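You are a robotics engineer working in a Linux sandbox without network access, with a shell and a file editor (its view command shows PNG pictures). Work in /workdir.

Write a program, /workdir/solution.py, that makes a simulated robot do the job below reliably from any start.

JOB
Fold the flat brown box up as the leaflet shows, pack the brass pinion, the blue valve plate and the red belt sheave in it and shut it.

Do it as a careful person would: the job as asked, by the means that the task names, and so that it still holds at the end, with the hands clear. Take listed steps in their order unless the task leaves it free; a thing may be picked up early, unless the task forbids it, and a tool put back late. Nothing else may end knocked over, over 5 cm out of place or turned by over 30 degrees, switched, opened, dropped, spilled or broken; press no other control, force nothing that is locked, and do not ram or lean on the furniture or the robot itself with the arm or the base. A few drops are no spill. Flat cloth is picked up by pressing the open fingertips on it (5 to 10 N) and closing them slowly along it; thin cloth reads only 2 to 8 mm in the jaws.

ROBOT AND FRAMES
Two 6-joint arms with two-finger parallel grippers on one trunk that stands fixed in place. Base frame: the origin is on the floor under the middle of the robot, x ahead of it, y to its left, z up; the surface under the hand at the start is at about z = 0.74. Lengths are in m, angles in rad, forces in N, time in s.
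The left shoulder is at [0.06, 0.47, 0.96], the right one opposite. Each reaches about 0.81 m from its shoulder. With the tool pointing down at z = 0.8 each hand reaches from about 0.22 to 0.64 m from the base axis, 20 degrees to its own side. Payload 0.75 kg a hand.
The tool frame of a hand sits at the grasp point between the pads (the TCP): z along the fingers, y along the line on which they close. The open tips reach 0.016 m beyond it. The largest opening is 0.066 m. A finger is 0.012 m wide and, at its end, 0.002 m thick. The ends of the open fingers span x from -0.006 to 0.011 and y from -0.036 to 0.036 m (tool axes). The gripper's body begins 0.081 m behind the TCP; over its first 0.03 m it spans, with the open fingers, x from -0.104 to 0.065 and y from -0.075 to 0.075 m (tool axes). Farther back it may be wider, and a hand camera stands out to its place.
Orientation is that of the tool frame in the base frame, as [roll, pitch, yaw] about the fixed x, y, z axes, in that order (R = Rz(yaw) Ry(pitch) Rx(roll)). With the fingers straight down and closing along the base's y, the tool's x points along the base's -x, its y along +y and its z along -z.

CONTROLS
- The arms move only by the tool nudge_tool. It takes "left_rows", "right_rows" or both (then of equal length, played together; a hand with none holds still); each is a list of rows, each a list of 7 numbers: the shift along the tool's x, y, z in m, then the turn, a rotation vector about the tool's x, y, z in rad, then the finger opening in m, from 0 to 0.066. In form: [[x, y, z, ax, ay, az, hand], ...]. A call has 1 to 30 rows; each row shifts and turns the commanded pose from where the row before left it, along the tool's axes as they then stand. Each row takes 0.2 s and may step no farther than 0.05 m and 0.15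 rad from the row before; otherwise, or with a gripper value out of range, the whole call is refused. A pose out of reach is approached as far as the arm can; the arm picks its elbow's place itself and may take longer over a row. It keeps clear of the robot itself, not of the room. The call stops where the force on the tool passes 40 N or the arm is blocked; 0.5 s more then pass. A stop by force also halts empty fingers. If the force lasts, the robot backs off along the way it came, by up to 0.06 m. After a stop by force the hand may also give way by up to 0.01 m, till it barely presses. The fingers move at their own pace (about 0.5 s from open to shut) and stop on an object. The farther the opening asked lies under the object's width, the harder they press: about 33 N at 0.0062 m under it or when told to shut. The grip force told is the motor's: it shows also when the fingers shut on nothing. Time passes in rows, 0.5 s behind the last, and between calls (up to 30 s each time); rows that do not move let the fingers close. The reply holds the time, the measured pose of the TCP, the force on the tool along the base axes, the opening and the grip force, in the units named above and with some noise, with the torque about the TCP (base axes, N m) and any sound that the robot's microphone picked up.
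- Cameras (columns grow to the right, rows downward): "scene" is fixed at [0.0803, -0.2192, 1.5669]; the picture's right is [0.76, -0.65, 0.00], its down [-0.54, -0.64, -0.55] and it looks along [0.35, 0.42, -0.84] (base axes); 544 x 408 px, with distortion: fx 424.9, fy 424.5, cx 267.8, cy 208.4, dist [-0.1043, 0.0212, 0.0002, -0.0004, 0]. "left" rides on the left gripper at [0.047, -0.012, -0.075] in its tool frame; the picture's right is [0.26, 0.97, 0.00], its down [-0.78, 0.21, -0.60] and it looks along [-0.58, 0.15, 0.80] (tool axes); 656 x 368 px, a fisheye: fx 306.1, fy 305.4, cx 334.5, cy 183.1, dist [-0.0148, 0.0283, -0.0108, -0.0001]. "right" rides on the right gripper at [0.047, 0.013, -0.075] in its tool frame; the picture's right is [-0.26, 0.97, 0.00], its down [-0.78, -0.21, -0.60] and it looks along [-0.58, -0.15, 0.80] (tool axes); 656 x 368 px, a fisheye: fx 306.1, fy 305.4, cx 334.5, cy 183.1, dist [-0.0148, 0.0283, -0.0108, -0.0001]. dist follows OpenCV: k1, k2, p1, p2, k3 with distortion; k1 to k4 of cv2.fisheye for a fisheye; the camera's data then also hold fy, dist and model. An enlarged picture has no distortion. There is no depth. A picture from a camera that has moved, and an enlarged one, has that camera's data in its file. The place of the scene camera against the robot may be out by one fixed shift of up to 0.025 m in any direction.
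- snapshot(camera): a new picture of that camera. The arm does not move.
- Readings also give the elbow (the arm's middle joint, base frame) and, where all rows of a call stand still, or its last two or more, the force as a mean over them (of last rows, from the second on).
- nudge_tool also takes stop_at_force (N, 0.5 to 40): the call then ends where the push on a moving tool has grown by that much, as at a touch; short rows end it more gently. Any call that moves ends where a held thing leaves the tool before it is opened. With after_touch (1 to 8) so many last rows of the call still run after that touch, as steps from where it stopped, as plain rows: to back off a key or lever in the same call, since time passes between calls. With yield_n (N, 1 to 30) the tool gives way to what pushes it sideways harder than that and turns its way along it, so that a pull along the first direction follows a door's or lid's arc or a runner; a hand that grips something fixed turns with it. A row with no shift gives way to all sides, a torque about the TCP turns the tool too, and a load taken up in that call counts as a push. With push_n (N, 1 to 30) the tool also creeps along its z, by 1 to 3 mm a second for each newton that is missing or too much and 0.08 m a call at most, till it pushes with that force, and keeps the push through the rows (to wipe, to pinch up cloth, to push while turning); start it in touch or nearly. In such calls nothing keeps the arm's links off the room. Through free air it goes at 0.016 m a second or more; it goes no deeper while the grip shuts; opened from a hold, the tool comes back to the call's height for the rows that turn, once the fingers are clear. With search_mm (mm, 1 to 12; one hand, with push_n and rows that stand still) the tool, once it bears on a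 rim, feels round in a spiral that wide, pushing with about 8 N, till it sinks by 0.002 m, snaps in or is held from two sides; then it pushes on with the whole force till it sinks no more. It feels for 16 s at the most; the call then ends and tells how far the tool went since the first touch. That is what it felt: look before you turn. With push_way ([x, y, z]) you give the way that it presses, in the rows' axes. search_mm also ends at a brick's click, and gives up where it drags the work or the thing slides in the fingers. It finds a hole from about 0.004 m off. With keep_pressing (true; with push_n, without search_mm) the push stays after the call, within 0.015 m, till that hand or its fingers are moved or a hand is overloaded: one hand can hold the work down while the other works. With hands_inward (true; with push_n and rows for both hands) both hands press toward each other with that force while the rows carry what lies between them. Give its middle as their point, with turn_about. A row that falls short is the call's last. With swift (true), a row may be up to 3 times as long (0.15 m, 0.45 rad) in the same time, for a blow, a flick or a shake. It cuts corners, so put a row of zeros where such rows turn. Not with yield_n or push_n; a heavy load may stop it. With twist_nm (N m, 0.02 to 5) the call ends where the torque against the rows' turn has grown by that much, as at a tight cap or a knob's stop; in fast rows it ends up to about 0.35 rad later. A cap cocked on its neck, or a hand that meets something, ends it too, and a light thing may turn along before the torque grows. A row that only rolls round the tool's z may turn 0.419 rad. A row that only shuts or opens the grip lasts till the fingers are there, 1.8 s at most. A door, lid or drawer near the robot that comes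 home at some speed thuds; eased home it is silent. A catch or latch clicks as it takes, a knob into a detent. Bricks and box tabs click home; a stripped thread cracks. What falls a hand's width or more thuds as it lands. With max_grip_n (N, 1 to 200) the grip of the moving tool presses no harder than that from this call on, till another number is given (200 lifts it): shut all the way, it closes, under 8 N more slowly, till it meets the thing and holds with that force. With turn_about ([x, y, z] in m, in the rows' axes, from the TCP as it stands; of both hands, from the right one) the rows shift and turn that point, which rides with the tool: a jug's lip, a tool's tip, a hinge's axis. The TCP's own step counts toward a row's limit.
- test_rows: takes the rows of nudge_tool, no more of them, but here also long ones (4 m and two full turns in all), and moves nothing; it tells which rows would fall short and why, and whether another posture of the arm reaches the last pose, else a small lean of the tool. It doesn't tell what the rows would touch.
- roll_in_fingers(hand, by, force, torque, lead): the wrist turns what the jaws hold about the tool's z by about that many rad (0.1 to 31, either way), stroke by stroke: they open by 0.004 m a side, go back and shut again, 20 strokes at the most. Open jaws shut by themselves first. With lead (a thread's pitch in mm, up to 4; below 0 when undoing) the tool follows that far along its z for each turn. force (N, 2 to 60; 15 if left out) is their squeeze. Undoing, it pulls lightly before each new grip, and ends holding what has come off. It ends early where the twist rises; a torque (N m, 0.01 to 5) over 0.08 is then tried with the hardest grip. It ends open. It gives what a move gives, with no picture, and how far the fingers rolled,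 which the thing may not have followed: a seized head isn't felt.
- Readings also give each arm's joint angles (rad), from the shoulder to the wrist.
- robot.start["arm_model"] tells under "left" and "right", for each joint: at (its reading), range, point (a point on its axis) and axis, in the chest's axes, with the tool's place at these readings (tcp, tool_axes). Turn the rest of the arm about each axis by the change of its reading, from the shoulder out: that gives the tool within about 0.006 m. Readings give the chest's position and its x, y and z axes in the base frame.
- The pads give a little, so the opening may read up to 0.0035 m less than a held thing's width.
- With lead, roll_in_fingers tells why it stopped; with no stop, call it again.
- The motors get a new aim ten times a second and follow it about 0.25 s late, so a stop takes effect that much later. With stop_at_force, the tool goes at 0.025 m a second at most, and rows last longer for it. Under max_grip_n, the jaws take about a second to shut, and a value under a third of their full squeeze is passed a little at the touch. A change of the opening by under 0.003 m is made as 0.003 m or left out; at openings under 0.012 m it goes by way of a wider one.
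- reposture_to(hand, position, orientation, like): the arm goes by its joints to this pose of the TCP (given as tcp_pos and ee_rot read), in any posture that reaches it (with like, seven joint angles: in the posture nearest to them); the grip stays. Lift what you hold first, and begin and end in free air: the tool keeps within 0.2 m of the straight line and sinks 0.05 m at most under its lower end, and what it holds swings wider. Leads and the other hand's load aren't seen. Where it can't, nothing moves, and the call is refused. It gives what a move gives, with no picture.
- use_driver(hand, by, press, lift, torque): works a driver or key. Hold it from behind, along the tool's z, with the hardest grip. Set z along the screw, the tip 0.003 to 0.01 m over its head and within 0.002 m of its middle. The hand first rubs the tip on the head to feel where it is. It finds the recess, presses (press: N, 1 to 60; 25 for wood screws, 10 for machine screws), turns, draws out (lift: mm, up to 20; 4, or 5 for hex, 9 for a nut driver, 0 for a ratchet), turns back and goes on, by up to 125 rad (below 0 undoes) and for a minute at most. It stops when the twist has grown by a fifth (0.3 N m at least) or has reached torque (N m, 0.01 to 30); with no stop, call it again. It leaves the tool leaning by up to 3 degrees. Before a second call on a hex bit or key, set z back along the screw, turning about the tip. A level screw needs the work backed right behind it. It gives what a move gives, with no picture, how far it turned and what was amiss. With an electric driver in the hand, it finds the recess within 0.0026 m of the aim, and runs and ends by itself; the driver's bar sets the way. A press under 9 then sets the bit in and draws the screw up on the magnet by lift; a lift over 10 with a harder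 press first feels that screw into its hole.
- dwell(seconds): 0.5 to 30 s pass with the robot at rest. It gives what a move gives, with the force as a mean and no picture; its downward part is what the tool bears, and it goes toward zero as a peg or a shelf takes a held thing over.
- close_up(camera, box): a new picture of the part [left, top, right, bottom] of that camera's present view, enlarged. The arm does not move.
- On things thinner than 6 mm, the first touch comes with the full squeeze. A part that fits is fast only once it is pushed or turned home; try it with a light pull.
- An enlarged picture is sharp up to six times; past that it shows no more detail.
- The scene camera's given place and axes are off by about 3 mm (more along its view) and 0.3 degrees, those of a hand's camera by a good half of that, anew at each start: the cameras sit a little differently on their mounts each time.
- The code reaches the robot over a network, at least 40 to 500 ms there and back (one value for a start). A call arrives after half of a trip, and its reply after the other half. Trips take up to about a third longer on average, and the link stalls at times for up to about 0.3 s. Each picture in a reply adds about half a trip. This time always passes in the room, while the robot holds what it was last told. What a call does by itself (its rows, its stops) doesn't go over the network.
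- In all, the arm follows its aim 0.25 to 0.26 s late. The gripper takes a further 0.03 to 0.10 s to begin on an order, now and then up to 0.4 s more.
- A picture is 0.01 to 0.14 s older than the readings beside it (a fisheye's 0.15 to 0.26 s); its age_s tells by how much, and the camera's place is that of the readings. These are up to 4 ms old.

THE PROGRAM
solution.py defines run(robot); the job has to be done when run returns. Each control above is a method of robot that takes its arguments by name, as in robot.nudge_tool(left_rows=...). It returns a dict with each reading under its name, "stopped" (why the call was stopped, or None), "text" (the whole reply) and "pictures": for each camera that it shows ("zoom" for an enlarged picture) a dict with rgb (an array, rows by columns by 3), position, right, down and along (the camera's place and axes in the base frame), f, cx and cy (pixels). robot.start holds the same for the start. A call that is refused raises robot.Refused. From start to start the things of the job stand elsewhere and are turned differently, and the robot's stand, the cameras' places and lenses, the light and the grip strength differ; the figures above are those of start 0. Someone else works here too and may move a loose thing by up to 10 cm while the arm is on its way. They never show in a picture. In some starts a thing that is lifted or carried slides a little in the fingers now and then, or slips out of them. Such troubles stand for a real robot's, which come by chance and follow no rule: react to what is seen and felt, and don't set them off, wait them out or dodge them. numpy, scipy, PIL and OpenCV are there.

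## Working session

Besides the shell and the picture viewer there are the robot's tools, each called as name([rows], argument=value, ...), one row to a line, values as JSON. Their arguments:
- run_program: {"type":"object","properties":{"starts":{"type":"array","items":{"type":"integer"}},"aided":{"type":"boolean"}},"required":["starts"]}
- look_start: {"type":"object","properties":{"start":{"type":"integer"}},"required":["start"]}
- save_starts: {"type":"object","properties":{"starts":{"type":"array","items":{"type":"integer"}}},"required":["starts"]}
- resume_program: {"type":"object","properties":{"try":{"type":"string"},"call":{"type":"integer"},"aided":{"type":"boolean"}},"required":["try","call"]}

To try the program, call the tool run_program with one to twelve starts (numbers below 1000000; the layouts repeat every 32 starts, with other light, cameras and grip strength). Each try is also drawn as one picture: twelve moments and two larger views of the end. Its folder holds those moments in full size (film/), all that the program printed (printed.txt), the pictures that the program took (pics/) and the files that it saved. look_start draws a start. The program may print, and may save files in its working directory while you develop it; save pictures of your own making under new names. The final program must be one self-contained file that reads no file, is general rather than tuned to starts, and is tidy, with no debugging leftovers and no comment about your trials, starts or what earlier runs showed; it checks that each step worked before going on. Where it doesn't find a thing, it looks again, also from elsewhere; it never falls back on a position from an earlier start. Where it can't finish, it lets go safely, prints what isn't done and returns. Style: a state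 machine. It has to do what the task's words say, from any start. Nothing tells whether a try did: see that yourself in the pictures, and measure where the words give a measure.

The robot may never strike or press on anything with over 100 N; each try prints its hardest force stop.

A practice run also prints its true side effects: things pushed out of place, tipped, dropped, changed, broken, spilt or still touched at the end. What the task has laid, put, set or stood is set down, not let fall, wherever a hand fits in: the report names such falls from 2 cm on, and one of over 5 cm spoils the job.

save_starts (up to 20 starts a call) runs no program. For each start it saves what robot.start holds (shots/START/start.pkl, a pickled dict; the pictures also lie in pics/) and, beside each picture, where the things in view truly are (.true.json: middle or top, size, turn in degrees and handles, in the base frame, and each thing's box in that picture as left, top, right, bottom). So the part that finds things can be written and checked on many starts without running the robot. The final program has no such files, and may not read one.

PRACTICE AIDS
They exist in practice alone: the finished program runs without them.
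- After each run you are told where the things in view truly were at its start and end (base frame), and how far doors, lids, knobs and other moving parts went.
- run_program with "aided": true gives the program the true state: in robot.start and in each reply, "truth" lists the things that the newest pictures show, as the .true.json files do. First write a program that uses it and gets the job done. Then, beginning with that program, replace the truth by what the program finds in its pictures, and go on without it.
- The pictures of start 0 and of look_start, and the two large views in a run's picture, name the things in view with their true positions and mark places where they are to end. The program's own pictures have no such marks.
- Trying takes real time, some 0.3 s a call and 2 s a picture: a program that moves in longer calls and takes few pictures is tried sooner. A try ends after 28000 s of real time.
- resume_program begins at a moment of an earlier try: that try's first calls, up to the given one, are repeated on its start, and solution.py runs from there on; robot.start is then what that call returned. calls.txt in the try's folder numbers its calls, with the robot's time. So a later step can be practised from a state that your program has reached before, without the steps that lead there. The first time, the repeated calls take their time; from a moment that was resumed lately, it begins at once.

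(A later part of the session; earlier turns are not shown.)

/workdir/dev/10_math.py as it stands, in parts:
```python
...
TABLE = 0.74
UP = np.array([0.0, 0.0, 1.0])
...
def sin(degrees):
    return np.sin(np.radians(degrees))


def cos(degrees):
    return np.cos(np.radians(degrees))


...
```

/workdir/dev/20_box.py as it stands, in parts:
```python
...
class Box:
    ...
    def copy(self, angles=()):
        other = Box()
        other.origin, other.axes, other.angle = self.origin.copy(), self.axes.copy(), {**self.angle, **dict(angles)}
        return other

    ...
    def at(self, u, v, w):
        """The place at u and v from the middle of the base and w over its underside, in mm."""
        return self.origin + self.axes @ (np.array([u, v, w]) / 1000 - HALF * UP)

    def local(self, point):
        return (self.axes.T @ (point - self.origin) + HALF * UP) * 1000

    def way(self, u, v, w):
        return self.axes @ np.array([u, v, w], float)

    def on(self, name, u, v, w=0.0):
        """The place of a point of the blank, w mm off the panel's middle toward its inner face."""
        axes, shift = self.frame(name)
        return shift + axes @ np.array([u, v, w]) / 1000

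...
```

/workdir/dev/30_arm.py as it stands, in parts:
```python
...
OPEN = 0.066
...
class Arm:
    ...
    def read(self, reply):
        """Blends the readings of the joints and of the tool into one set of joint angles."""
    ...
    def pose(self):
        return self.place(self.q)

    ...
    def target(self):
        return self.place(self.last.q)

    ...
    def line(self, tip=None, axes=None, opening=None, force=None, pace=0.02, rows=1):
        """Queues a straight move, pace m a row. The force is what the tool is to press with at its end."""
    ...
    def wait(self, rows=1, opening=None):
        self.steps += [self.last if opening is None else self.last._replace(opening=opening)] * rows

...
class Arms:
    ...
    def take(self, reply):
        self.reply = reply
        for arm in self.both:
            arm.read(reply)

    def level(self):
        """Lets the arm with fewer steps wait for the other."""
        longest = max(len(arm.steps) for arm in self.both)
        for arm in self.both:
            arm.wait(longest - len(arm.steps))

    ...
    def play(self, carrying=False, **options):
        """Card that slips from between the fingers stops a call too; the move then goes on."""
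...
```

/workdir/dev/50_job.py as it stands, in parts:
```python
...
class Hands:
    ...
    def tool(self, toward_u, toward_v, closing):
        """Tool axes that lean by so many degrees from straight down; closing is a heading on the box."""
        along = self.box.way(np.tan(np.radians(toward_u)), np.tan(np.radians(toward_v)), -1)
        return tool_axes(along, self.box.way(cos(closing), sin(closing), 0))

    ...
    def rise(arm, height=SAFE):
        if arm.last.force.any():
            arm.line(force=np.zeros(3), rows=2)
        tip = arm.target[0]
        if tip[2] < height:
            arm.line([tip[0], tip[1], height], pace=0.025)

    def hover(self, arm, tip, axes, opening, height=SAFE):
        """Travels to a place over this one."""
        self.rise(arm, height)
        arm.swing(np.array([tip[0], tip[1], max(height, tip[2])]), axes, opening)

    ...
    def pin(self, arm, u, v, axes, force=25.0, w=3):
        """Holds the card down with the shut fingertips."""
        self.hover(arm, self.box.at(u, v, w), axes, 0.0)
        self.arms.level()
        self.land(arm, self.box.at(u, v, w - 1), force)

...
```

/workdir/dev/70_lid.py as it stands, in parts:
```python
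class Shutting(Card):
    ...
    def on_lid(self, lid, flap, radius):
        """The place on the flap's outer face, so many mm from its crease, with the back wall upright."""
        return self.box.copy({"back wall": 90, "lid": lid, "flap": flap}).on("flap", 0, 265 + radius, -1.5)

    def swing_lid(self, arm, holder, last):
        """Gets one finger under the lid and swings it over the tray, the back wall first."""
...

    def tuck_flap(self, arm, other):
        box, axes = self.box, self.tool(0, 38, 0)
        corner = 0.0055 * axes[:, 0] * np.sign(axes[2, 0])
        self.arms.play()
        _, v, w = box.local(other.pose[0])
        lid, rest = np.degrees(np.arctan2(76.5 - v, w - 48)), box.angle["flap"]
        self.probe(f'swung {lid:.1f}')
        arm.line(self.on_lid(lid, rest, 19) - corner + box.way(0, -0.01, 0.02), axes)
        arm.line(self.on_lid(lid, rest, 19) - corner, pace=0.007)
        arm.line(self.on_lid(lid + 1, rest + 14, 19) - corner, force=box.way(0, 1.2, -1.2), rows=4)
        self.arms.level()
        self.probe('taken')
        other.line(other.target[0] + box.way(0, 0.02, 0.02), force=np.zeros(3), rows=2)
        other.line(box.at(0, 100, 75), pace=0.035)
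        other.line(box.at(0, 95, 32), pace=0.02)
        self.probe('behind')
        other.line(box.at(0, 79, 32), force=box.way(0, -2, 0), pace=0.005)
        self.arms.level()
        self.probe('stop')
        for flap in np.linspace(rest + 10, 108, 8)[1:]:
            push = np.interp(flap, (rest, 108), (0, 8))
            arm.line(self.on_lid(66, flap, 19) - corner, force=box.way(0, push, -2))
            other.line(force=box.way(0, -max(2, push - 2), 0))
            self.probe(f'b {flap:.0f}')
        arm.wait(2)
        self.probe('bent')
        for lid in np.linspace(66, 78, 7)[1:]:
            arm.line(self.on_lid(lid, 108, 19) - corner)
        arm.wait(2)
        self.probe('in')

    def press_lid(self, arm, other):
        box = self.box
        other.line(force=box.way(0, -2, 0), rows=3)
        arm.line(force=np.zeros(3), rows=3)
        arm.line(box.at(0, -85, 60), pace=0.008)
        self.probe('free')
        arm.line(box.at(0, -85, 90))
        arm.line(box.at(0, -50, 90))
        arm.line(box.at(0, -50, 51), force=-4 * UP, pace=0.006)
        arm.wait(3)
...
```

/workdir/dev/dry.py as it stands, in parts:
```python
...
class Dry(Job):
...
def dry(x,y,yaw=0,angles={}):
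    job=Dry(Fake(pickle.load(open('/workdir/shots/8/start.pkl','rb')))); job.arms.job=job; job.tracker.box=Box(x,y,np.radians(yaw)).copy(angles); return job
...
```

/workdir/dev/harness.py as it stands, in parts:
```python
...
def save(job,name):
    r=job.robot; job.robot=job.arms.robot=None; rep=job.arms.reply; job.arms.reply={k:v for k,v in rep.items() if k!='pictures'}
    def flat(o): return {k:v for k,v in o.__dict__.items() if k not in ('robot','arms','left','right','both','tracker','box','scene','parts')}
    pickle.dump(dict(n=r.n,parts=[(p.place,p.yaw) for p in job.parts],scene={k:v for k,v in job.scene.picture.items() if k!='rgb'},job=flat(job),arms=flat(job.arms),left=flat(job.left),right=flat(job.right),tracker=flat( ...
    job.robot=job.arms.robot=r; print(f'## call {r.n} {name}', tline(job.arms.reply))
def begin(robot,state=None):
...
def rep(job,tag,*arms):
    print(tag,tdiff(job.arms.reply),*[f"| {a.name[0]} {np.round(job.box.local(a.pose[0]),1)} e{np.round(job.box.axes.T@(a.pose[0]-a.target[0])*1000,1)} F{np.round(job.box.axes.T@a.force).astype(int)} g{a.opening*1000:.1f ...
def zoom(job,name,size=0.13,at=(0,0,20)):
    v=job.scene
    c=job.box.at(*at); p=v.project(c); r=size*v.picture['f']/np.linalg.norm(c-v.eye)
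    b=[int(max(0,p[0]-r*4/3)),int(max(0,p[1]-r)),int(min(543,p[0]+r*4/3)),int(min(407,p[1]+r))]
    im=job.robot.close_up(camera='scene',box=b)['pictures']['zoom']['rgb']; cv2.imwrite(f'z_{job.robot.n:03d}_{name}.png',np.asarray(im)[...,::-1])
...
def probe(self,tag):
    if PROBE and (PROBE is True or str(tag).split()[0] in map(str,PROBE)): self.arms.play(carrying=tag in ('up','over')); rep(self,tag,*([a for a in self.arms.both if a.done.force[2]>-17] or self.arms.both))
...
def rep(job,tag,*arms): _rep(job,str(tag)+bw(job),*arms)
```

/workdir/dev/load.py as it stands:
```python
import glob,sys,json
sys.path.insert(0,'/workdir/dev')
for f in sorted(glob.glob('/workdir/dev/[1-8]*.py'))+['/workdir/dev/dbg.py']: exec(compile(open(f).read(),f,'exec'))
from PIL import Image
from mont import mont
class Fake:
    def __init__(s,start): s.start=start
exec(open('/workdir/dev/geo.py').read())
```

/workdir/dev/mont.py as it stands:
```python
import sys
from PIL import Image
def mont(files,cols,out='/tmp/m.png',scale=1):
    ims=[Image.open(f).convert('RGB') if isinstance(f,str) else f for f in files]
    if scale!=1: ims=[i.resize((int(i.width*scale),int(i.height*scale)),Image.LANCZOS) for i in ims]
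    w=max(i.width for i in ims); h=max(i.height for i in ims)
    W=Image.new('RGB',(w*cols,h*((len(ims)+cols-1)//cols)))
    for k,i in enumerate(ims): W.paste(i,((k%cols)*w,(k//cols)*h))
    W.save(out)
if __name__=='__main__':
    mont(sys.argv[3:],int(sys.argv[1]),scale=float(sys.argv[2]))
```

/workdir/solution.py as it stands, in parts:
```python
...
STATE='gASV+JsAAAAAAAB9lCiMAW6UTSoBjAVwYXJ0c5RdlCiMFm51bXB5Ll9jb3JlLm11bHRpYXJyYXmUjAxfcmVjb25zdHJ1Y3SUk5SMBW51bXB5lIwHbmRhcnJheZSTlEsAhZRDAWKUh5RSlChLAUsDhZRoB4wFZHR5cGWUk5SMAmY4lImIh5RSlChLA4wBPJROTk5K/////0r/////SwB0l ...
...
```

resume_program(try="068_start8", call=298, aided=true)

```text
start 8: the program ran to its end; ended at 642 s after 18 calls; force stops 0; side effects: none; picture: runs/069_start8/film.png
truly, at the start (base frame, m): flat brown box middle [0.468, 0.15, 0.741], turned 29.0 degrees; brass pinion middle [0.416, -0.27, 0.749], turned 176.0 degrees; flat brown box inside top [0.467, 0.151, 0.743], turned 29.0 degrees; blue valve plate middle [0.653, -0.144, 0.749], turned 161.0 degrees; red belt sheave middle [0.4, -0.167, 0.749], turned -12.0 degrees; flat brown box left front ear middle [0.418, 0.005, 0.741], turned to -0.0 degrees (shut 90.0, open 0.0); flat brown box left side middle [0.368, 0.094, 0.741], turned to 0.0 degrees (shut 90.0, open 0.0); flat brown box left back ear middle [0.32, 0.18, 0.741], turned to 0.0 degrees (shut 90.0, open 0.0); flat brown box back wall middle [0.419, 0.236, 0.741], turned to -0.0 degrees (shut 90.0, open 0.0); flat brown box inner wall middle [0.542, 0.018, 0.741], turned to 0.0 degrees (shut 90.0, open 0.0); flat brown box left lid wing middle [0.281, 0.27, 0.741], turned to 0.0 degrees (shut 90.0, open 0.0); flat brown box wall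 top middle [0.529, 0.041, 0.741], turned to -0.0 degrees (shut 90.0, open 0.0); flat brown box front wall middle [0.517, 0.063, 0.741], turned to -0.0 degrees (shut 90.0, open 0.0); flat brown box lid middle [0.373, 0.318, 0.741], turned to 0.0 degrees (shut 90.0, open 0.0); flat brown box right side middle [0.567, 0.206, 0.741], turned to 0.0 degrees (shut 90.0, open 0.0); flat brown box right back ear middle [0.519, 0.292, 0.741], turned to 0.0 degrees (shut 90.0, open 0.0)
truly, at the end (base frame, m): flat brown box middle [0.389, -0.039, 0.741], turned -4.0 degrees; brass pinion middle [0.353, -0.065, 0.752], turned -130.0 degrees; flat brown box inside top [0.389, -0.037, 0.743], turned -4.0 degrees; blue valve plate middle [0.424, -0.05, 0.752], turned -94.0 degrees; red belt sheave middle [0.363, -0.009, 0.752], turned 33.0 degrees; flat brown box lid flap middle [0.396, 0.067, 0.929], turned to 54.9 degrees (shut 90.0, open 0.0); flat brown box lid middle [0.396, 0.074, 0.846], turned to 36.6 degrees (shut 90.0, open 0.0); flat brown box right lid wing middle [0.48, 0.052, 0.851], turned to 96.3 degrees (shut 90.0, open 0.0); flat brown box left lid wing middle [0.308, 0.063, 0.851], turned to 88.3 degrees (shut 90.0, open 0.0); flat brown box wall top middle [0.384, -0.113, 0.787], turned to 79.0 degrees (shut 90.0, open 0.0); flat brown box inner wall middle [0.384, -0.109, 0.766], turned to 100.0 degrees (shut 90.0, open 0.0); flat brown box front wall middle [0.384, -0.116, 0.764], turned to 89.5 degrees (shut 90.0, open 0.0); flat brown box right front ear middle [0.447, -0.117, 0.764], turned to 89.6 degrees (shut 90.0, open 0.0); flat brown box left front ear middle [0.321, -0.108, 0.764], turned to 89.6 degrees (shut 90.0, open 0.0); flat brown box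 back wall middle [0.395, 0.052, 0.758], turned to 48.1 degrees (shut 90.0, open 0.0); flat brown box right side middle [0.48, -0.045, 0.764], turned to 90.1 degrees (shut 90.0, open 0.0)
truly, parts that move: flat brown box left front ear turns from 90 (shut) to 0 (open) degrees: -0 at the start, -0 to 89.6 on the way, 89.6 at the end; flat brown box left side turns from 90 (shut) to 0 (open) degrees: 0 at the start, 0 to 89.1 on the way, 89.1 at the end; flat brown box left back ear turns from 90 (shut) to 0 (open) degrees: 0 at the start, 0 to 89.5 on the way, 86.6 at the end; flat brown box back wall turns from 90 (shut) to 0 (open) degrees: -0 at the start, -0 to 90.5 on the way, 48.1 at the end; flat brown box inner wall turns from 90 (shut) to 0 (open) degrees: 0 at the start, 0 to 100 on the way, 100 at the end; flat brown box left lid wing turns from 90 (shut) to 0 (open) degrees: 0 at the start, 0 to 88.4 on the way, 88.3 at the end; flat brown box wall top turns from 90 (shut) to 0 (open) degrees: -0 at the start, -0 to 79 on the way, 79 at the end; flat brown box front wall turns from 90 (shut) to 0 (open) degrees: -0 at the start, -0 to 90.5 on the way, 89.5 at the end
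swung 61.3 t=593 fS=90 nS=89 fBE=90 FW=90 WT=79 IW=100 BW=90 L=61 fW=96 nW=88 FL=54 @=[0.392, -0.014]-4 | l [ -2.1 -27.9 105.2] e[-2.1  0.  -3.4] F[ 8 -7 -3] g0.0/17 | r [  -1.4 -147.9   93.6] e[-1.4  2.1  3.6] F[ 4  3 -3] g0.0/16 
taken t=596 fFE=90 BW=89 L=64 FL=66 | l [ -2.3 -27.6 104.7] e[-2.3  0.4 -3.9] F[ 8 -7 -3] g0.0/17 | r [  0.7 -71.7  96.2] e[ 0.7 -1.6 -2.2] F[-5 -6  4] g0.0/16 
stop t=600 nBE=90 FL=67 | l [-2.2 78.8 31.3] e[-2.2 -0.2 -0.7] F[-5  7  4] g0.0/16 | r [  0.4 -71.4  96.2] e[ 0.4 -1.2 -2.2] F[-4 -6  3] g0.0/16 
b 71 t=600 L=66 FL=76 | l [-1.9 78.6 31.4] e[-1.9 -0.4 -0.6] F[-5  6  5] g0.0/17 | r [  0.4 -72.   87.5] e[ 0.4  1.  -1.1] F[ 3 -1  4] g0.0/16 
b 77 t=602 L=67 FL=78 | l [-1.9 78.6 31.3] e[-1.9 -0.4 -0.7] F[-4  7  3] g0.0/17 | r [ -0.9 -71.8  85.7] e[-0.9 -0.3 -1.5] F[-4 -7  5] g0.0/16 
b 83 t=603 L=66 FL=84 | l [-1.9 78.6 31.3] e[-1.9 -0.4 -0.7] F[-4  6  3] g0.0/16 | r [ -0.4 -69.7  86.1] e[-0.4  0.2  0.2] F[-4 -8  3] g0.0/16 
b 90 t=604 nBE=89 FL=90 | l [-2.  79.  31.1] e[-2.  -0.  -0.9] F[-5  8  3] g0.0/17 | r [ -0.4 -67.1  86.2] e[-0.4  1.1  1.4] F[ -5 -10   5] g0.0/16 
b 96 t=605 fBE=88 nBE=88 BW=65 L=38 @=[0.389, -0.036]-4 | l [-5.  71.7 33.6] e[-5.  -7.3  1.6] F[-3  4  0] g0.0/17 | r [ -9.4 -57.4  85.2] e[-9.4  8.9  1.3] F[-5 -6  3] g0.0/16 
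b 102 t=606 BW=66 L=37 @=[0.389, -0.039]-4 | l [-6.3 69.  34.9] e[ -6.3 -10.    2.9] F[-4  4 -1] g0.0/17 | r [ -9.  -53.4  84.8] e[-9.  11.   1.5] F[-6 -6  1] g0.0/16 
b 108 t=607 BW=68 | l [-6.3 67.6 35.8] e[ -6.3 -11.4   3.8] F[-4  3 -2] g0.0/17 | r [-10.5 -51.2  84.8] e[-10.5  11.2   2.1] F[-5 -5  1] g0.0/16 
bent t=608  | l [-6.3 67.6 35.8] e[ -6.3 -11.4   3.8] F[-3  4 -1] g0.0/16 | r [-10.5 -51.2  84.8] e[-10.5  11.2   2.1] F[-5 -6  1] g0.0/16 
in t=611  | l [-6.3 67.6 35.8] e[ -6.3 -11.4   3.8] F[-4  5 -2] g0.0/17 | r [-12.8 -55.5  56.4] e[-12.8  12.2   2.5] F[0 2 3] g0.0/15 
## call 310 in t=611 [0.389, -0.039, 0.741] y-4.0 t0 nS=89 fFE=90 fBE=88 nBE=88 FW=90 WT=79 IW=100 BW=68 L=37 fW=96 nW=88
free t=613 fBE=87 nBE=87 BW=55 | l [-4.9 75.5 30.2] e[-4.9 -3.5 -1.8] F[-1  0  3] g0.0/17 | r [  0.7 -83.3  61.2] e[0.7 1.7 1.2] F[ 5  6 -4] g0.0/16 
down t=617  | l [-4.9 75.6 30. ] e[-4.9 -3.4 -2. ] F[-1  0  3] g0.0/17 | r [ -2.4 -53.5  45.5] e[-2.4 -3.5 -5.5] F[2 2 3] g0.0/16 
off t=619 BW=48 FL=55 | l [  1.1 111.8 188.7] e[ 1.1  1.8 -1.2] F[ 0  0 -6] g0.0/17 | r [ -1.  -51.  188.1] e[-1.1 -1.1 -1.9] F[ 0  0 -4] g0.0/15 
later t=642 nFE=90
```

```bash
cd /workdir; python3 - <<'E'
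p='dev/70_lid.py'; s=open(p).read()
s=s[:s.index("    def tuck_flap")]+'''    def tuck_flap(self, arm, other):
        """One finger bends the flap in behind the front wall, the other keeps the lid down; the other hand backs the box."""
        box, axes, opening = self.box, self.tool(0, 22, 90), 0.036
        across = axes[:, 1] * np.sign(axes[:, 1] @ box.way(0, 1, 0))

        def tip(lid, flap):
            return self.on_lid(lid, flap, 19) + across * opening / 2

        other.line(box.copy({"back wall": 90, "lid": 61}).on("lid", 0, 225, -1.5), self.tool(0, -60, 90))
        arm.line(box.at(0, -125, 140), axes, opening, pace=0.03)
        self.arms.play()
        _, v, w = box.local(other.pose[0])
        lid, rest = np.degrees(np.arctan2(76.5 - v, w - 48)), box.angle["flap"]
        self.probe(f'swung {lid:.1f}')
        arm.line(tip(lid, rest) + box.way(0, -0.01, 0.02))
        arm.line(tip(lid, rest), pace=0.007)
        arm.line(tip(lid + 1, rest + 14), force=box.way(0, 1.2, -1.2), rows=4)
        self.arms.level()
        self.probe('taken')
        other.line(other.target[0] + box.way(0, 0.025, 0.01), force=np.zeros(3), rows=2)
        other.line(box.at(0, 100, 75), self.tool(0, -45, 90), pace=0.035)
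        other.line(box.at(0, 95, 32), pace=0.02)
        other.line(box.at(0, 79, 32), force=box.way(0, -2, 0), pace=0.005)
        self.arms.level()
        self.probe('stop')
        for flap in np.linspace(rest + 14, 108, 8)[1:]:
            push = np.interp(flap, (rest, 108), (0, 8))
            arm.line(tip(65, flap), force=box.way(0, push, -2))
            other.line(force=box.way(0, -max(2, push - 2), 0))
            self.probe(f'b {flap:.0f}')
        arm.wait(2)
        self.probe('bent')
        for lid in np.linspace(65, 77, 7)[1:]:
            arm.line(tip(lid, 108))
        arm.wait(2)
        self.probe('in')
        self.arms.level()
        other.line(force=box.way(0, -1, 0), rows=3)
        arm.line(force=-UP, rows=3)
        arm.line(arm.target[0] - across * (OPEN - opening) / 2, opening=OPEN, rows=3)
        self.probe('free')
        arm.line(box.at(0, -32, 47) - across * OPEN / 2, force=-5 * UP, pace=0.005)
        arm.wait(3)
        self.probe('down')
'''
open(p,'w').write(s)
E
cat > /tmp/exp.py <<'E'
PROBE='lifted peak swung taken stop b bent in free down off'.split(); SCAN=False
def run(robot):
    j=begin(robot,STATE)
    j.tuck_flap(j.right,j.left); zoom(j,'in',0.12,(0,0,40)); save(j,'in')
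    j.left.line(j.box.at(0,110,40),force=np.zeros(3)); j.rise(j.right,TABLE+0.19); j.rise(j.left,TABLE+0.19); j.probe('off'); zoom(j,'off',0.12,(0,0,40))
    j.arms.take(j.robot.dwell(seconds=20)); j.left.wait(); j.arms.play(); rep(j,'later')
E
python3 - <<'E'
exec(open('/workdir/dev/dry.py').read())
j=dry(0.391,-0.014,-4,{'far side':90,'near side':90,'far front ear':90,'near front ear':90,'far back ear':86,'near back ear':86,'front wall':90,'wall top':80,'inner wall':100,'back wall':4,'lid':5,'far wing':92,'near wing':92,'flap':52})
j.hover(j.left,j.box.at(0,330,0),j.tool(8,-18,100),OPEN); j.pin(j.right,0,-73,j.tool(0,20,0),20,48); j.arms.play()
Dry.probe=lambda s,t:t[:2]!='b ' and (print(t,end=' '),s.arms.play())
j.swing_lid(j.left,j.right,150);j.tuck_flap(j.right,j.left)
E
dev/mk runs/068_start8/state_298_swung.pkl < /tmp/exp.py
```

```text
                             n= 23 gap=159@0 l: body 115 FL@10 q3 1.26 q5 0.64 dq 0.12 x 0.37..0.44 q456 [-0.5  0.6  0. ] | r: body 96 WT@18 q3 1.53 q5 0.66 dq 0.10 x 0.31..0.46 q456 [0.4 0.7 2.1]
tuck_flap                    n= 62 gap=32@41 l: body 25 FL@19 q3 1.30 q5 0.68 dq 0.17 x 0.33..0.54 q456 [-1.6  0.8  0.5] | r: body 96 WT@0 q3 1.69 q5 0.60 dq 0.45 x 0.31..0.46 q456 [0.4 0.8 0.5]
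swung 60.9 taken <lambda>/tuck_flap           n= 12 gap=25@11 l: body 55 fBE@0 q3 1.59 q5 0.75 dq 0.00 x 0.33..0.51 q456 [-1.6  0.8  0.5] | r: body 138 FW@11 q3 1.57 q5 0.80 dq 0.06 x 0.37..0.40 q456 [0.3 0.8 0.6]
stop <lambda>/tuck_flap           n= 12 gap=33@0 l: body 27 L@7 q3 1.63 q5 0.67 dq 0.12 x 0.33..0.52 q456 [-1.3  0.7  0.5] | r: body 138 FW@0 q3 1.57 q5 0.80 dq 0.00 x 0.37..0.40 q456 [0.3 0.8 0.6]
bent <lambda>/tuck_flap           n=  9 gap=114@6 l: body 30 L@1 q3 1.74 q5 0.67 dq 0.00 x 0.34..0.52 q456 [-1.3  0.7  0.5] | r: body 122 FW@6 q3 1.55 q5 0.78 dq 0.01 x 0.36..0.41 q456 [0.4 0.8 0.7]
in <lambda>/tuck_flap           n=  8 gap=109@5 l: body 30 L@0 q3 1.74 q5 0.67 dq 0.00 x 0.34..0.52 q456 [-1.3  0.7  0.5] | r: body 95 FW@5 q3 1.56 q5 0.71 dq 0.01 x 0.32..0.42 q456 [0.4 0.7 0.6]
free <lambda>/tuck_flap           n=  6 gap=107@3 l: body 30 L@0 q3 1.74 q5 0.67 dq 0.00 x 0.34..0.52 q456 [-1.3  0.7  0.5] | r: body 95 FW@5 q3 1.59 q5 0.68 dq 0.02 x 0.32..0.42 q456 [0.4 0.7 0.6]
down <lambda>/tuck_flap           n=  9 gap=110@5 l: body 30 L@0 q3 1.74 q5 0.67 dq 0.00 x 0.34..0.52 q456 [-1.3  0.7  0.5] | r: body 71 FW@5 q3 1.65 q5 0.62 dq 0.01 x 0.32..0.50 q456 [0.4 0.6 0.5]
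```

resume_program(try="068_start8", call=298, aided=true)

```text
start 8: the program ran to its end; ended at 645 s after 19 calls; force stops 0; side effects: none; picture: runs/070_start8/film.png
truly, at the start (base frame, m): flat brown box middle [0.468, 0.15, 0.741], turned 29.0 degrees; brass pinion middle [0.416, -0.27, 0.749], turned 176.0 degrees; flat brown box inside top [0.467, 0.151, 0.743], turned 29.0 degrees; blue valve plate middle [0.653, -0.144, 0.749], turned 161.0 degrees; red belt sheave middle [0.4, -0.167, 0.749], turned -12.0 degrees; flat brown box left front ear middle [0.418, 0.005, 0.741], turned to -0.0 degrees (shut 90.0, open 0.0); flat brown box left side middle [0.368, 0.094, 0.741], turned to 0.0 degrees (shut 90.0, open 0.0); flat brown box left back ear middle [0.32, 0.18, 0.741], turned to 0.0 degrees (shut 90.0, open 0.0); flat brown box back wall middle [0.419, 0.236, 0.741], turned to -0.0 degrees (shut 90.0, open 0.0); flat brown box inner wall middle [0.542, 0.018, 0.741], turned to 0.0 degrees (shut 90.0, open 0.0); flat brown box left lid wing middle [0.281, 0.27, 0.741], turned to 0.0 degrees (shut 90.0, open 0.0); flat brown box wall top middle [0.529, 0.041, 0.741], turned to -0.0 degrees (shut 90.0, open 0.0); flat brown box front wall middle [0.517, 0.063, 0.741], turned to -0.0 degrees (shut 90.0, open 0.0); flat brown box lid middle [0.373, 0.318, 0.741], turned to 0.0 degrees (shut 90.0, open 0.0); flat brown box right side middle [0.567, 0.206, 0.741], turned to 0.0 degrees (shut 90.0, open 0.0); flat brown box right back ear middle [0.519, 0.292, 0.741], turned to 0.0 degrees (shut 90.0, open 0.0)
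truly, at the end (base frame, m): flat brown box middle [0.394, -0.016, 0.741], turned -4.0 degrees; brass pinion middle [0.358, -0.041, 0.752], turned -131.0 degrees; flat brown box inside top [0.394, -0.014, 0.743], turned -4.0 degrees; blue valve plate middle [0.429, -0.027, 0.752], turned -94.0 degrees; red belt sheave middle [0.369, 0.015, 0.752], turned 33.0 degrees; flat brown box lid flap middle [0.399, 0.062, 0.924], turned to 65.6 degrees (shut 90.0, open 0.0); flat brown box lid middle [0.401, 0.085, 0.847], turned to 45.0 degrees (shut 90.0, open 0.0); flat brown box right lid wing middle [0.485, 0.061, 0.849], turned to 96.3 degrees (shut 90.0, open 0.0); flat brown box left lid wing middle [0.313, 0.074, 0.849], turned to 88.3 degrees (shut 90.0, open 0.0); flat brown box wall top middle [0.388, -0.089, 0.787], turned to 79.0 degrees (shut 90.0, open 0.0); flat brown box inner wall middle [0.389, -0.085, 0.766], turned to 99.9 degrees (shut 90.0, open 0.0); flat brown box front wall middle [0.388, -0.092, 0.764], turned to 89.5 degrees (shut 90.0, open 0.0); flat brown box back wall middle [0.4, 0.076, 0.759], turned to 49.4 degrees (shut 90.0, open 0.0); flat brown box right front ear middle [0.451, -0.093, 0.764], turned to 89.6 degrees (shut 90.0, open 0.0); flat brown box left front ear middle [0.325, -0.084, 0.764], turned to 89.6 degrees (shut 90.0, open 0.0); flat brown box left back ear middle [0.333, 0.064, 0.764], turned to 86.7 degrees (shut 90.0, open 0.0)
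truly, parts that move: flat brown box left front ear turns from 90 (shut) to 0 (open) degrees: -0 at the start, -0 to 90.9 on the way, 89.6 at the end; flat brown box left side turns from 90 (shut) to 0 (open) degrees: 0 at the start, 0 to 89.1 on the way, 89.1 at the end; flat brown box left back ear turns from 90 (shut) to 0 (open) degrees: 0 at the start, 0 to 90 on the way, 86.7 at the end; flat brown box back wall turns from 90 (shut) to 0 (open) degrees: -0 at the start, -0 to 90.6 on the way, 49.4 at the end; flat brown box inner wall turns from 90 (shut) to 0 (open) degrees: 0 at the start, 0 to 100 on the way, 99.9 at the end; flat brown box left lid wing turns from 90 (shut) to 0 (open) degrees: 0 at the start, 0 to 88.4 on the way, 88.3 at the end; flat brown box wall top turns from 90 (shut) to 0 (open) degrees: -0 at the start, -0 to 79 on the way, 79 at the end; flat brown box front wall turns from 90 (shut) to 0 (open) degrees: -0 at the start, -0 to 90.7 on the way, 89.5 at the end
0 L=62 fW=96 nW=88 FL=54 @=[0.392, -0.014]-4 | l [ -1.9 -14.7  95.3] e[-1.9 -1.4 -2.7] F[ 1 -2  3] g0.0/17 | r [   3.  -128.5  141.5] e[ 3.  -3.5  1.5] F[ 0  0 -3] g36.0/0 
taken t=600 BW=86 L=69 FL=59 | l [ -1.6 -14.2  94.2] e[-1.6 -0.9 -3.8] F[ 0 -2  2] g0.0/17 | r [  0.6 -50.2 102.3] e[ 0.6  0.1 -3. ] F[ 0 -2  4] g36.0/0 
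stop t=603 fBE=90 nBE=89 BW=88 L=67 FL=65 | l [-0.9 79.1 31.3] e[-0.9  0.1 -0.7] F[-4  7  3] g0.0/17 | r [  0.6 -50.2 102.3] e[ 0.6  0.2 -3. ] F[-1 -2  2] g36.2/0 
b 74 t=604 L=68 FL=71 | l [-0.6 79.1 31.3] e[-0.6  0.1 -0.7] F[-5  7  4] g0.0/17 | r [  0.6 -50.1  97.5] e[ 0.6  0.2 -3. ] F[ 1 -2  4] g36.5/0 
b 80 t=605 FL=76 | l [-0.5 79.1 31.4] e[-0.5  0.1 -0.6] F[-5  8  4] g0.0/17 | r [  0.5 -48.9  96.7] e[ 0.5  0.1 -2.5] F[ -4 -10   3] g36.5/1 
b 86 t=606 fBE=89 FL=81 | l [-0.2 79.  31.3] e[-0.2 -0.  -0.7] F[-5  6  3] g0.0/17 | r [  0.4 -46.9  97.2] e[ 0.4  0.6 -0.8] F[ -4 -11   3] g36.5/2 
b 91 t=607 L=67 FL=89 | l [-0.2 79.  31.3] e[-0.2 -0.  -0.7] F[-4  8  0] g0.0/17 | r [  0.4 -44.6  96.7] e[ 0.4  1.2 -0.4] F[ -5 -11   3] g36.7/2 
b 97 t=608 L=68 FL=98 @=[0.392, -0.015]-4 | l [ 0.2 78.5 31.9] e[ 0.2 -0.5 -0.1] F[-1  7  0] g0.0/17 | r [  0.1 -42.4  96.1] e[ 0.1  1.8 -0.2] F[ -5 -12   3] g37.0/2 
b 102 t=610 FL=108 | l [ 0.3 78.5 31.9] e[ 0.3 -0.5 -0.1] F[-3  8 -1] g0.0/17 | r [  0.1 -39.1  95.7] e[0.1 3.3 0. ] F[ -5 -13   3] g37.0/2 
b 108 t=610 L=67 FL=115 | l [ 0.3 78.5 31.9] e[ 0.3 -0.5 -0.1] F[-2 10 -2] g0.0/17 | r [  0.2 -37.   95.7] e[0.2 3.7 0.5] F[ -6 -13   2] g37.0/2 
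bent t=612 BW=87 FL=116 | l [ 0.3 78.5 31.9] e[ 0.3 -0.5 -0.1] F[-2 10 -3] g0.0/17 | r [  0.2 -36.8  95.9] e[0.2 3.9 0.7] F[ -5 -13   4] g37.0/2 
in t=615 fBE=90 nBE=90 BW=90 L=72 FL=133 @=[0.391, -0.017]-4 | l [-1.4 75.2 32.9] e[-1.4 -3.8  0.9] F[-3  8 -2] g0.0/17 | r [ -2.6 -37.2  69.3] e[-2.6  9.3  2.8] F[ 2 -2  5] g35.7/4 
free t=617 L=75 FL=73 @=[0.391, -0.019]-4 | l [-2.3 75.5 32.4] e[-2.3 -3.5  0.4] F[0 0 3] g0.0/17 | r [ -1.2 -58.4  60.3] e[-1.2  2.  -0.6] F[ 5  9 -3] g66.0/0 
down t=620 fFE=91 FW=91 L=81 FL=66 @=[0.394, -0.016]-4 | l [-1.4 76.5 32.1] e[-1.4 -2.5  0.1] F[0 0 2] g0.0/16 | r [  2.1 -57.5  49.3] e[ 2.1  5.1 14.7] F[-7 -8 24] g66.0/0 
## call 313 in t=620 [0.394, -0.016, 0.741] y-4.0 t0 fFE=91 fBE=90 nBE=90 FW=91 WT=79 IW=100 BW=90 L=81 fW=96 nW=88 FL=66
off t=623 fFE=90 nFE=90 nBE=87 FW=90 BW=49 L=45 | l [ -0.6 111.4 190.4] e[-0.6  1.4  0.4] F[-1  0 -5] g0.0/17 | r [  0.3 -64.2 189.4] e[ 0.2 -1.6 -0.7] F[ 0 -1 -4] g66.0/0 
later t=645
```

```bash
cd /workdir; python3 - <<'E'
p='dev/70_lid.py'; s=open(p).read()
s=s[:s.index("    def tuck_flap")]+'''    def astride(self, arm, point, finger, lean, opening, push, **how):
        """Moves the front (-1) or rear (1) fingertip of a hand that opens along the box to a point."""
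        across = self.box.way(0, cos(lean), sin(lean))
        arm.line(point - finger * across * opening / 2, self.tool(0, lean, 90), opening, self.box.way(0, *push), **how)

    def tuck_flap(self, arm, other):
        """One finger bends the flap in behind the front wall, the other keeps the lid down; the other hand backs the box."""
        box, go = self.box, partial(self.astride, arm)
        other.line(box.copy({"back wall": 90, "lid": 61}).on("lid", 0, 225, -1.5), self.tool(0, -60, 90))
        go(box.at(0, -140, 135), -1, 22, 0.036, (0, 0), pace=0.03)
        self.arms.play()
        _, v, w = box.local(other.pose[0])
        lid, rest = np.degrees(np.arctan2(76.5 - v, w - 48)), box.angle["flap"]
        self.probe(f'swung {lid:.1f}')
        go(self.on_lid(lid, rest, 19) + box.way(0, -0.01, 0.02), -1, 22, 0.036, (0, 0))
        go(self.on_lid(lid, rest, 19), -1, 22, 0.036, (0, 0), pace=0.007)
        go(self.on_lid(lid + 1, rest + 14, 19), -1, 22, 0.036, (1.2, -1), rows=4)
        self.arms.level()
        self.probe('taken')
        other.line(other.target[0] + box.way(0, 0.025, 0.01), force=np.zeros(3), rows=2)
        other.line(box.at(0, 100, 75), self.tool(0, -45, 90), pace=0.035)
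        other.line(box.at(0, 95, 32), pace=0.02)
        other.line(box.at(0, 79, 32), force=box.way(0, -2, 0), pace=0.005)
        self.arms.level()
        self.probe('stop')
        go(self.on_lid(66, 105, 19), -1, 22, 0.036, (6.5, -2), rows=7)
        other.line(force=box.way(0, -5, 0), rows=7)
        arm.wait(2)
        self.probe('bent')
        for lid in np.linspace(66, 80, 8)[1:]:
            go(self.on_lid(lid, 105, 19), -1, np.interp(lid, (66, 72), (22, 18)), 0.036, (6.5, -3))
            if lid in (70,74): self.probe(f'b {lid}')
        arm.wait(2)
        self.probe('in')
        self.arms.level()
        other.line(force=box.way(0, -1, 0), rows=3)
        for share in np.linspace(0, 1, 5):
            go(box.at(0, -31, 62), 1, 18 - 10 * share, 0.036 + 0.03 * share, (4 * (1 - share), -3))
        self.probe('free')
        go(box.at(0, -33, 47), 1, 8, OPEN, (0, -6), pace=0.004)
        arm.wait(3)
        self.probe('down')
'''
open(p,'w').write(s)
E
python3 - <<'E'
exec(open('/workdir/dev/dry.py').read())
j=dry(0.391,-0.014,-4,{'far side':90,'near side':90,'far front ear':90,'near front ear':90,'far back ear':86,'near back ear':86,'front wall':90,'wall top':80,'inner wall':100,'back wall':4,'lid':5,'far wing':92,'near wing':92,'flap':52})
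j.hover(j.left,j.box.at(0,330,0),j.tool(8,-18,100),OPEN); j.pin(j.right,0,-73,j.tool(0,20,0),20,48); j.arms.play()
Dry.probe=lambda s,t:t in('in','down') and (print(t,end=' '),s.arms.play())
j.swing_lid(j.left,j.right,150);j.tuck_flap(j.right,j.left)
E
dev/mk runs/068_start8/state_298_swung.pkl < /tmp/exp.py
```

```text
                             n= 23 gap=159@0 l: body 115 FL@10 q3 1.26 q5 0.64 dq 0.12 x 0.37..0.44 q456 [-0.5  0.6  0. ] | r: body 96 WT@18 q3 1.53 q5 0.66 dq 0.10 x 0.31..0.46 q456 [0.4 0.7 2.1]
tuck_flap                    n= 62 gap=32@41 l: body 25 FL@19 q3 1.30 q5 0.68 dq 0.17 x 0.33..0.54 q456 [-1.6  0.8  0.5] | r: body 96 WT@0 q3 1.69 q5 0.60 dq 0.45 x 0.31..0.46 q456 [0.4 0.8 0.5]
in <lambda>/tuck_flap           n= 42 gap=25@11 l: body 27 L@19 q3 1.59 q5 0.67 dq 0.12 x 0.33..0.52 q456 [-1.3  0.7  0.5] | r: body 89 FW@39 q3 1.52 q5 0.76 dq 0.06 x 0.32..0.42 q456 [0.3 0.8 0.7]
down <lambda>/tuck_flap           n= 12 gap=96@4 l: body 30 L@0 q3 1.74 q5 0.67 dq 0.00 x 0.34..0.52 q456 [-1.3  0.7  0.5] | r: body 82 WT@8 q3 1.45 q5 0.75 dq 0.05 x 0.32..0.49 q456 [0.1 0.9 0.8]
```

resume_program(try="068_start8", call=298, aided=true)

```text
start 8: the program ran to its end; ended at 640 s after 14 calls; force stops 0; side effects: none; picture: runs/071_start8/film.png
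truly, at the start (base frame, m): flat brown box middle [0.468, 0.15, 0.741], turned 29.0 degrees; brass pinion middle [0.416, -0.27, 0.749], turned 176.0 degrees; flat brown box inside top [0.467, 0.151, 0.743], turned 29.0 degrees; blue valve plate middle [0.653, -0.144, 0.749], turned 161.0 degrees; red belt sheave middle [0.4, -0.167, 0.749], turned -12.0 degrees; flat brown box left front ear middle [0.418, 0.005, 0.741], turned to -0.0 degrees (shut 90.0, open 0.0); flat brown box left side middle [0.368, 0.094, 0.741], turned to 0.0 degrees (shut 90.0, open 0.0); flat brown box left back ear middle [0.32, 0.18, 0.741], turned to 0.0 degrees (shut 90.0, open 0.0); flat brown box back wall middle [0.419, 0.236, 0.741], turned to -0.0 degrees (shut 90.0, open 0.0); flat brown box inner wall middle [0.542, 0.018, 0.741], turned to 0.0 degrees (shut 90.0, open 0.0); flat brown box left lid wing middle [0.281, 0.27, 0.741], turned to 0.0 degrees (shut 90.0, open 0.0); flat brown box wall top middle [0.529, 0.041, 0.741], turned to -0.0 degrees (shut 90.0, open 0.0); flat brown box front wall middle [0.517, 0.063, 0.741], turned to -0.0 degrees (shut 90.0, open 0.0); flat brown box lid middle [0.373, 0.318, 0.741], turned to 0.0 degrees (shut 90.0, open 0.0); flat brown box right side middle [0.567, 0.206, 0.741], turned to 0.0 degrees (shut 90.0, open 0.0); flat brown box right back ear middle [0.519, 0.292, 0.741], turned to 0.0 degrees (shut 90.0, open 0.0)
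truly, at the end (base frame, m): flat brown box middle [0.391, -0.038, 0.741], turned -4.0 degrees; brass pinion middle [0.356, -0.062, 0.752], turned -131.0 degrees; flat brown box inside top [0.391, -0.036, 0.743], turned -4.0 degrees; blue valve plate middle [0.426, -0.047, 0.752], turned -94.0 degrees; red belt sheave middle [0.366, -0.006, 0.752], turned 33.0 degrees; flat brown box lid middle [0.392, -0.03, 0.795], turned to 86.7 degrees (shut 90.0, open 0.0); flat brown box wall top middle [0.386, -0.111, 0.787], turned to 89.3 degrees (shut 90.0, open 0.0); flat brown box lid flap middle [0.386, -0.103, 0.785], turned to 90.4 degrees (shut 90.0, open 0.0); flat brown box inner wall middle [0.386, -0.108, 0.764], turned to 89.8 degrees (shut 90.0, open 0.0); flat brown box front wall middle [0.385, -0.115, 0.764], turned to 89.3 degrees (shut 90.0, open 0.0); flat brown box right lid wing middle [0.476, -0.041, 0.778], turned to 96.0 degrees (shut 90.0, open 0.0); flat brown box back wall middle [0.397, 0.04, 0.764], turned to 86.6 degrees (shut 90.0, open 0.0); flat brown box right front ear middle [0.448, -0.116, 0.764], turned to 89.6 degrees (shut 90.0, open 0.0); flat brown box left front ear middle [0.323, -0.107, 0.764], turned to 89.6 degrees (shut 90.0, open 0.0); flat brown box left lid wing middle [0.304, -0.029, 0.778], turned to 88.3 degrees (shut 90.0, open 0.0); flat brown box right back ear middle [0.462, 0.03, 0.764], turned to 89.3 degrees (shut 90.0, open 0.0)
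truly, parts that move: flat brown box left front ear turns from 90 (shut) to 0 (open) degrees: -0 at the start, -0 to 89.6 on the way, 89.6 at the end; flat brown box left side turns from 90 (shut) to 0 (open) degrees: 0 at the start, 0 to 89.1 on the way, 89.1 at the end; flat brown box left back ear turns from 90 (shut) to 0 (open) degrees: 0 at the start, 0 to 89.4 on the way, 89.3 at the end; flat brown box back wall turns from 90 (shut) to 0 (open) degrees: -0 at the start, -0 to 90.5 on the way, 86.6 at the end; flat brown box inner wall turns from 90 (shut) to 0 (open) degrees: 0 at the start, 0 to 100 on the way, 89.8 at the end; flat brown box left lid wing turns from 90 (shut) to 0 (open) degrees: 0 at the start, 0 to 88.4 on the way, 88.3 at the end; flat brown box wall top turns from 90 (shut) to 0 (open) degrees: -0 at the start, -0 to 90.1 on the way, 89.3 at the end; flat brown box front wall turns from 90 (shut) to 0 (open) degrees: -0 at the start, -0 to 90.6 on the way, 89.3 at the end
swung 62.8 t=596 fS=90 nS=89 fFE=90 FW=90 WT=79 IW=100 BW=90 L=62 fW=96 nW=88 FL=54 @=[0.392, -0.014]-4 | l [ -2.  -14.9  95.1] e[-2.  -1.6 -2.9] F[ 1 -2  3] g0.0/17 | r [   3.1 -126.1  143.7] e[ 3.1 -2.8  2. ] F[ 0  0 -3] g36.0/0 
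taken t=600 BW=87 L=69 FL=60 | l [ -2.  -14.3  93.8] e[-2.  -1.  -4.2] F[ 0 -2  2] g0.0/17 | r [  0.3 -51.4 101.1] e[ 0.3 -0.9 -3.8] F[-3 -6  3] g36.0/0 
stop t=603 fBE=89 nBE=89 L=68 FL=62 | l [-1.1 79.7 31.5] e[-1.1  0.7 -0.5] F[-5  7  3] g0.0/17 | r [  0.3 -51.4 101. ] e[ 0.3 -0.9 -3.9] F[-4 -6  1] g36.2/0 
bent t=606 BW=88 FL=109 @=[0.392, -0.015]-4 | l [-0.  78.8 32. ] e[-0.  -0.2  0. ] F[-3  8 -1] g0.0/17 | r [  0.3 -39.4  92. ] e[ 0.3  3.  -1. ] F[ -4 -12   3] g37.0/2 
b 70.0 t=607 L=72 | l [-0.  78.8 32. ] e[-0.  -0.2  0. ] F[-4  8  0] g0.0/17 | r [  0.5 -42.1  81.4] e[ 0.5  2.4 -1.3] F[ -5 -11   2] g36.7/2 
b 74.0 t=608 L=76 FL=108 | l [-0.  78.3 32.3] e[-0.  -0.7  0.3] F[-3  9  0] g0.0/17 | r [ -0.9 -44.5  70.7] e[-0.9  1.6 -1.9] F[ 2 -3  4] g36.7/1 
in t=610 L=84 FL=107 | l [-0.  78.3 32.3] e[-0.  -0.7  0.3] F[-4 10 -1] g0.0/17 | r [ -0.9 -46.2  56. ] e[-0.9  1.3 -2. ] F[ 1 -4  5] g37.0/2 
free t=612 FW=89 BW=86 L=86 FL=91 @=[0.391, -0.038]-4 | l [-1.7 77.9 31. ] e[-1.7 -1.1 -1. ] F[-1  1  2] g0.0/17 | r [ -1.6 -61.6  54.1] e[-1.6  2.1 -3.3] F[-5 -6  3] g66.0/0 
down t=614 FW=91 WT=90 IW=90 BW=87 L=87 | l [-1.7 77.9 31. ] e[-1.7 -1.1 -1. ] F[-1  1  2] g0.0/16 | r [ -1.1 -61.1  52.7] e[-1.1  4.6 10.3] F[-1  0 23] g66.0/0 
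## call 308 in t=614 [0.391, -0.038, 0.741] y-4.0 t0 fFE=90 fBE=89 nBE=89 FW=91 WT=90 IW=90 BW=87 L=87 fW=96 nW=88 FL=91
off t=617 FW=89 WT=89 FL=90 | l [  1.7 111.8 189.2] e[ 1.7  1.8 -0.8] F[ 0 -1 -4] g0.0/16 | r [  1.1 -67.5 186.8] e[ 1.  -1.9 -3.3] F[-1  0 -3] g66.0/0 
later t=640 nFE=90
```

```bash
cd /workdir; python3 - <<'E'
p='dev/70_lid.py'; s=open(p).read()
s=s[:s.index("        for lid in np.linspace(66, 80, 8)[1:]:")]+'''        for lid in np.linspace(66, 77, 7)[1:]:
            go(self.on_lid(lid, 105, 19), -1, np.interp(lid, (66, 72), (22, 18)), 0.036, (6, -2))
        arm.wait(2)
        self.probe('in')
        self.arms.level()
        other.line(force=box.way(0, -1, 0), rows=3)
        for share in np.linspace(0, 1, 4):
            go(box.at(0, -29, 64), 1, 16 - 16 * share, 0.036 + 0.01 * share, (4 * (1 - share), -2))
        self.probe('free')
        go(box.at(0, -28, 48), 1, 0, 0.046, (0, -4), pace=0.004)
        arm.line(force=-15 * UP, rows=3)
        arm.wait(3)
        self.probe('down')
'''
s=s.replace("0.036, (6.5, -2), rows=7)","0.036, (6, -2), rows=7)")
open(p,'w').write(s)
E
dev/mk runs/068_start8/state_298_swung.pkl < /tmp/exp.py
```

```text
(no output)
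```

resume_program(try="068_start8", call=298, aided=true)

```text
start 8: the program ran to its end; ended at 639 s after 12 calls; force stops 0; side effects: none; picture: runs/072_start8/film.png
truly, at the start (base frame, m): flat brown box middle [0.468, 0.15, 0.741], turned 29.0 degrees; brass pinion middle [0.416, -0.27, 0.749], turned 176.0 degrees; flat brown box inside top [0.467, 0.151, 0.743], turned 29.0 degrees; blue valve plate middle [0.653, -0.144, 0.749], turned 161.0 degrees; red belt sheave middle [0.4, -0.167, 0.749], turned -12.0 degrees; flat brown box left front ear middle [0.418, 0.005, 0.741], turned to -0.0 degrees (shut 90.0, open 0.0); flat brown box left side middle [0.368, 0.094, 0.741], turned to 0.0 degrees (shut 90.0, open 0.0); flat brown box left back ear middle [0.32, 0.18, 0.741], turned to 0.0 degrees (shut 90.0, open 0.0); flat brown box back wall middle [0.419, 0.236, 0.741], turned to -0.0 degrees (shut 90.0, open 0.0); flat brown box inner wall middle [0.542, 0.018, 0.741], turned to 0.0 degrees (shut 90.0, open 0.0); flat brown box left lid wing middle [0.281, 0.27, 0.741], turned to 0.0 degrees (shut 90.0, open 0.0); flat brown box wall top middle [0.529, 0.041, 0.741], turned to -0.0 degrees (shut 90.0, open 0.0); flat brown box front wall middle [0.517, 0.063, 0.741], turned to -0.0 degrees (shut 90.0, open 0.0); flat brown box lid middle [0.373, 0.318, 0.741], turned to 0.0 degrees (shut 90.0, open 0.0); flat brown box right side middle [0.567, 0.206, 0.741], turned to 0.0 degrees (shut 90.0, open 0.0); flat brown box right back ear middle [0.519, 0.292, 0.741], turned to 0.0 degrees (shut 90.0, open 0.0)
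truly, at the end (base frame, m): flat brown box middle [0.392, -0.015, 0.741], turned -4.0 degrees; brass pinion middle [0.357, -0.041, 0.752], turned -130.0 degrees; flat brown box inside top [0.392, -0.013, 0.743], turned -4.0 degrees; blue valve plate middle [0.427, -0.026, 0.752], turned -94.0 degrees; red belt sheave middle [0.367, 0.015, 0.752], turned 33.0 degrees; flat brown box wall top middle [0.387, -0.088, 0.787], turned to 79.5 degrees (shut 90.0, open 0.0); flat brown box lid middle [0.393, -0.008, 0.787], turned to 92.6 degrees (shut 90.0, open 0.0); flat brown box lid flap middle [0.388, -0.08, 0.769], turned to 86.4 degrees (shut 90.0, open 0.0); flat brown box inner wall middle [0.387, -0.084, 0.766], turned to 99.9 degrees (shut 90.0, open 0.0); flat brown box front wall middle [0.387, -0.091, 0.764], turned to 89.5 degrees (shut 90.0, open 0.0); flat brown box back wall middle [0.398, 0.063, 0.764], turned to 87.2 degrees (shut 90.0, open 0.0); flat brown box right front ear middle [0.45, -0.092, 0.764], turned to 89.6 degrees (shut 90.0, open 0.0); flat brown box left front ear middle [0.324, -0.084, 0.764], turned to 89.6 degrees (shut 90.0, open 0.0); flat brown box right back ear middle [0.463, 0.054, 0.764], turned to 89.4 degrees (shut 90.0, open 0.0); flat brown box left back ear middle [0.331, 0.063, 0.764], turned to 89.4 degrees (shut 90.0, open 0.0); flat brown box right lid wing middle [0.478, -0.016, 0.77], turned to 95.4 degrees (shut 90.0, open 0.0)
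truly, parts that move: flat brown box left front ear turns from 90 (shut) to 0 (open) degrees: -0 at the start, -0 to 89.6 on the way, 89.6 at the end; flat brown box left side turns from 90 (shut) to 0 (open) degrees: 0 at the start, 0 to 89.1 on the way, 89.1 at the end; flat brown box left back ear turns from 90 (shut) to 0 (open) degrees: 0 at the start, 0 to 89.4 on the way, 89.4 at the end; flat brown box back wall turns from 90 (shut) to 0 (open) degrees: -0 at the start, -0 to 90.5 on the way, 87.2 at the end; flat brown box inner wall turns from 90 (shut) to 0 (open) degrees: 0 at the start, 0 to 100 on the way, 99.9 at the end; flat brown box left lid wing turns from 90 (shut) to 0 (open) degrees: 0 at the start, 0 to 88.4 on the way, 88.1 at the end; flat brown box wall top turns from 90 (shut) to 0 (open) degrees: -0 at the start, -0 to 79.5 on the way, 79.5 at the end; flat brown box front wall turns from 90 (shut) to 0 (open) degrees: -0 at the start, -0 to 90.5 on the way, 89.5 at the end
swung 62.6 t=596 fS=90 nS=89 fFE=90 FW=90 WT=79 IW=100 BW=90 L=62 fW=96 nW=88 FL=54 @=[0.392, -0.014]-4 | l [ -1.9 -15.1  95.4] e[-1.9 -1.8 -2.6] F[ 0 -1  3] g0.0/17 | r [   3.2 -126.5  143.9] e[ 3.2 -3.2  2.1] F[ 0  0 -3] g36.0/0 
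taken t=600 BW=86 L=70 FL=60 | l [ -1.8 -14.5  94.7] e[-1.8 -1.2 -3.3] F[-1 -2  2] g0.0/17 | r [  0.4 -49.6 102.6] e[ 0.4  0.8 -2.7] F[ 0 -2  4] g36.0/0 
stop t=603 fBE=89 nBE=89 BW=87 L=68 FL=64 | l [-0.5 79.9 31.1] e[-0.5  0.9 -0.9] F[-5  8  3] g0.0/17 | r [  0.4 -49.5 102.6] e[ 0.4  0.9 -2.7] F[-1 -3  2] g36.2/0 
bent t=606 BW=88 L=69 FL=104 @=[0.392, -0.015]-4 | l [ 0.2 78.9 31.8] e[ 0.2 -0.1 -0.2] F[-4  8 -1] g0.0/17 | r [  0.6 -40.9  91.8] e[ 0.6  1.5 -1.2] F[ -5 -11   3] g37.0/2 
in t=608 BW=87 L=80 FL=106 | l [ 0.2 78.9 31.8] e[ 0.2 -0.1 -0.2] F[-4  9 -1] g0.0/17 | r [  0.4 -44.7  65.2] e[ 0.4  2.4 -0.1] F[ 1 -3  6] g37.0/3 
free t=610 BW=86 L=85 FL=91 | l [-0.3 79.8 30.7] e[-0.3  0.8 -1.3] F[0 1 2] g0.0/17 | r [ -0.2 -49.3  62.8] e[-0.2  2.7 -1.2] F[-6 -7  3] g46.0/1 
down t=614 BW=87 L=93 fW=95 FL=87 | l [-0.3 79.8 30.7] e[-0.3  0.8 -1.3] F[1 0 3] g0.0/16 | r [ -0.1 -50.6  48. ] e[-0.1  0.4  0. ] F[ 0 -1 21] g45.7/0 
## call 306 in t=614 [0.392, -0.015, 0.741] y-4.0 t0 fFE=90 fBE=89 nBE=89 FW=90 WT=79 IW=100 BW=87 L=93 fW=95 nW=88 FL=87
off t=616 WT=80 FL=86 | l [  1.3 112.1 187. ] e[ 1.3  2.  -3. ] F[ 0  0 -4] g0.0/16 | r [  0.1 -50.  185.2] e[ 0.1  1.  -4.9] F[ 0  0 -4] g45.5/0 
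later t=639 nFE=90
```

```bash
cd /workdir; python3 dev/mont.py 2 1.0 runs/072_start8/z_*.png
```

```text
(no output)
```

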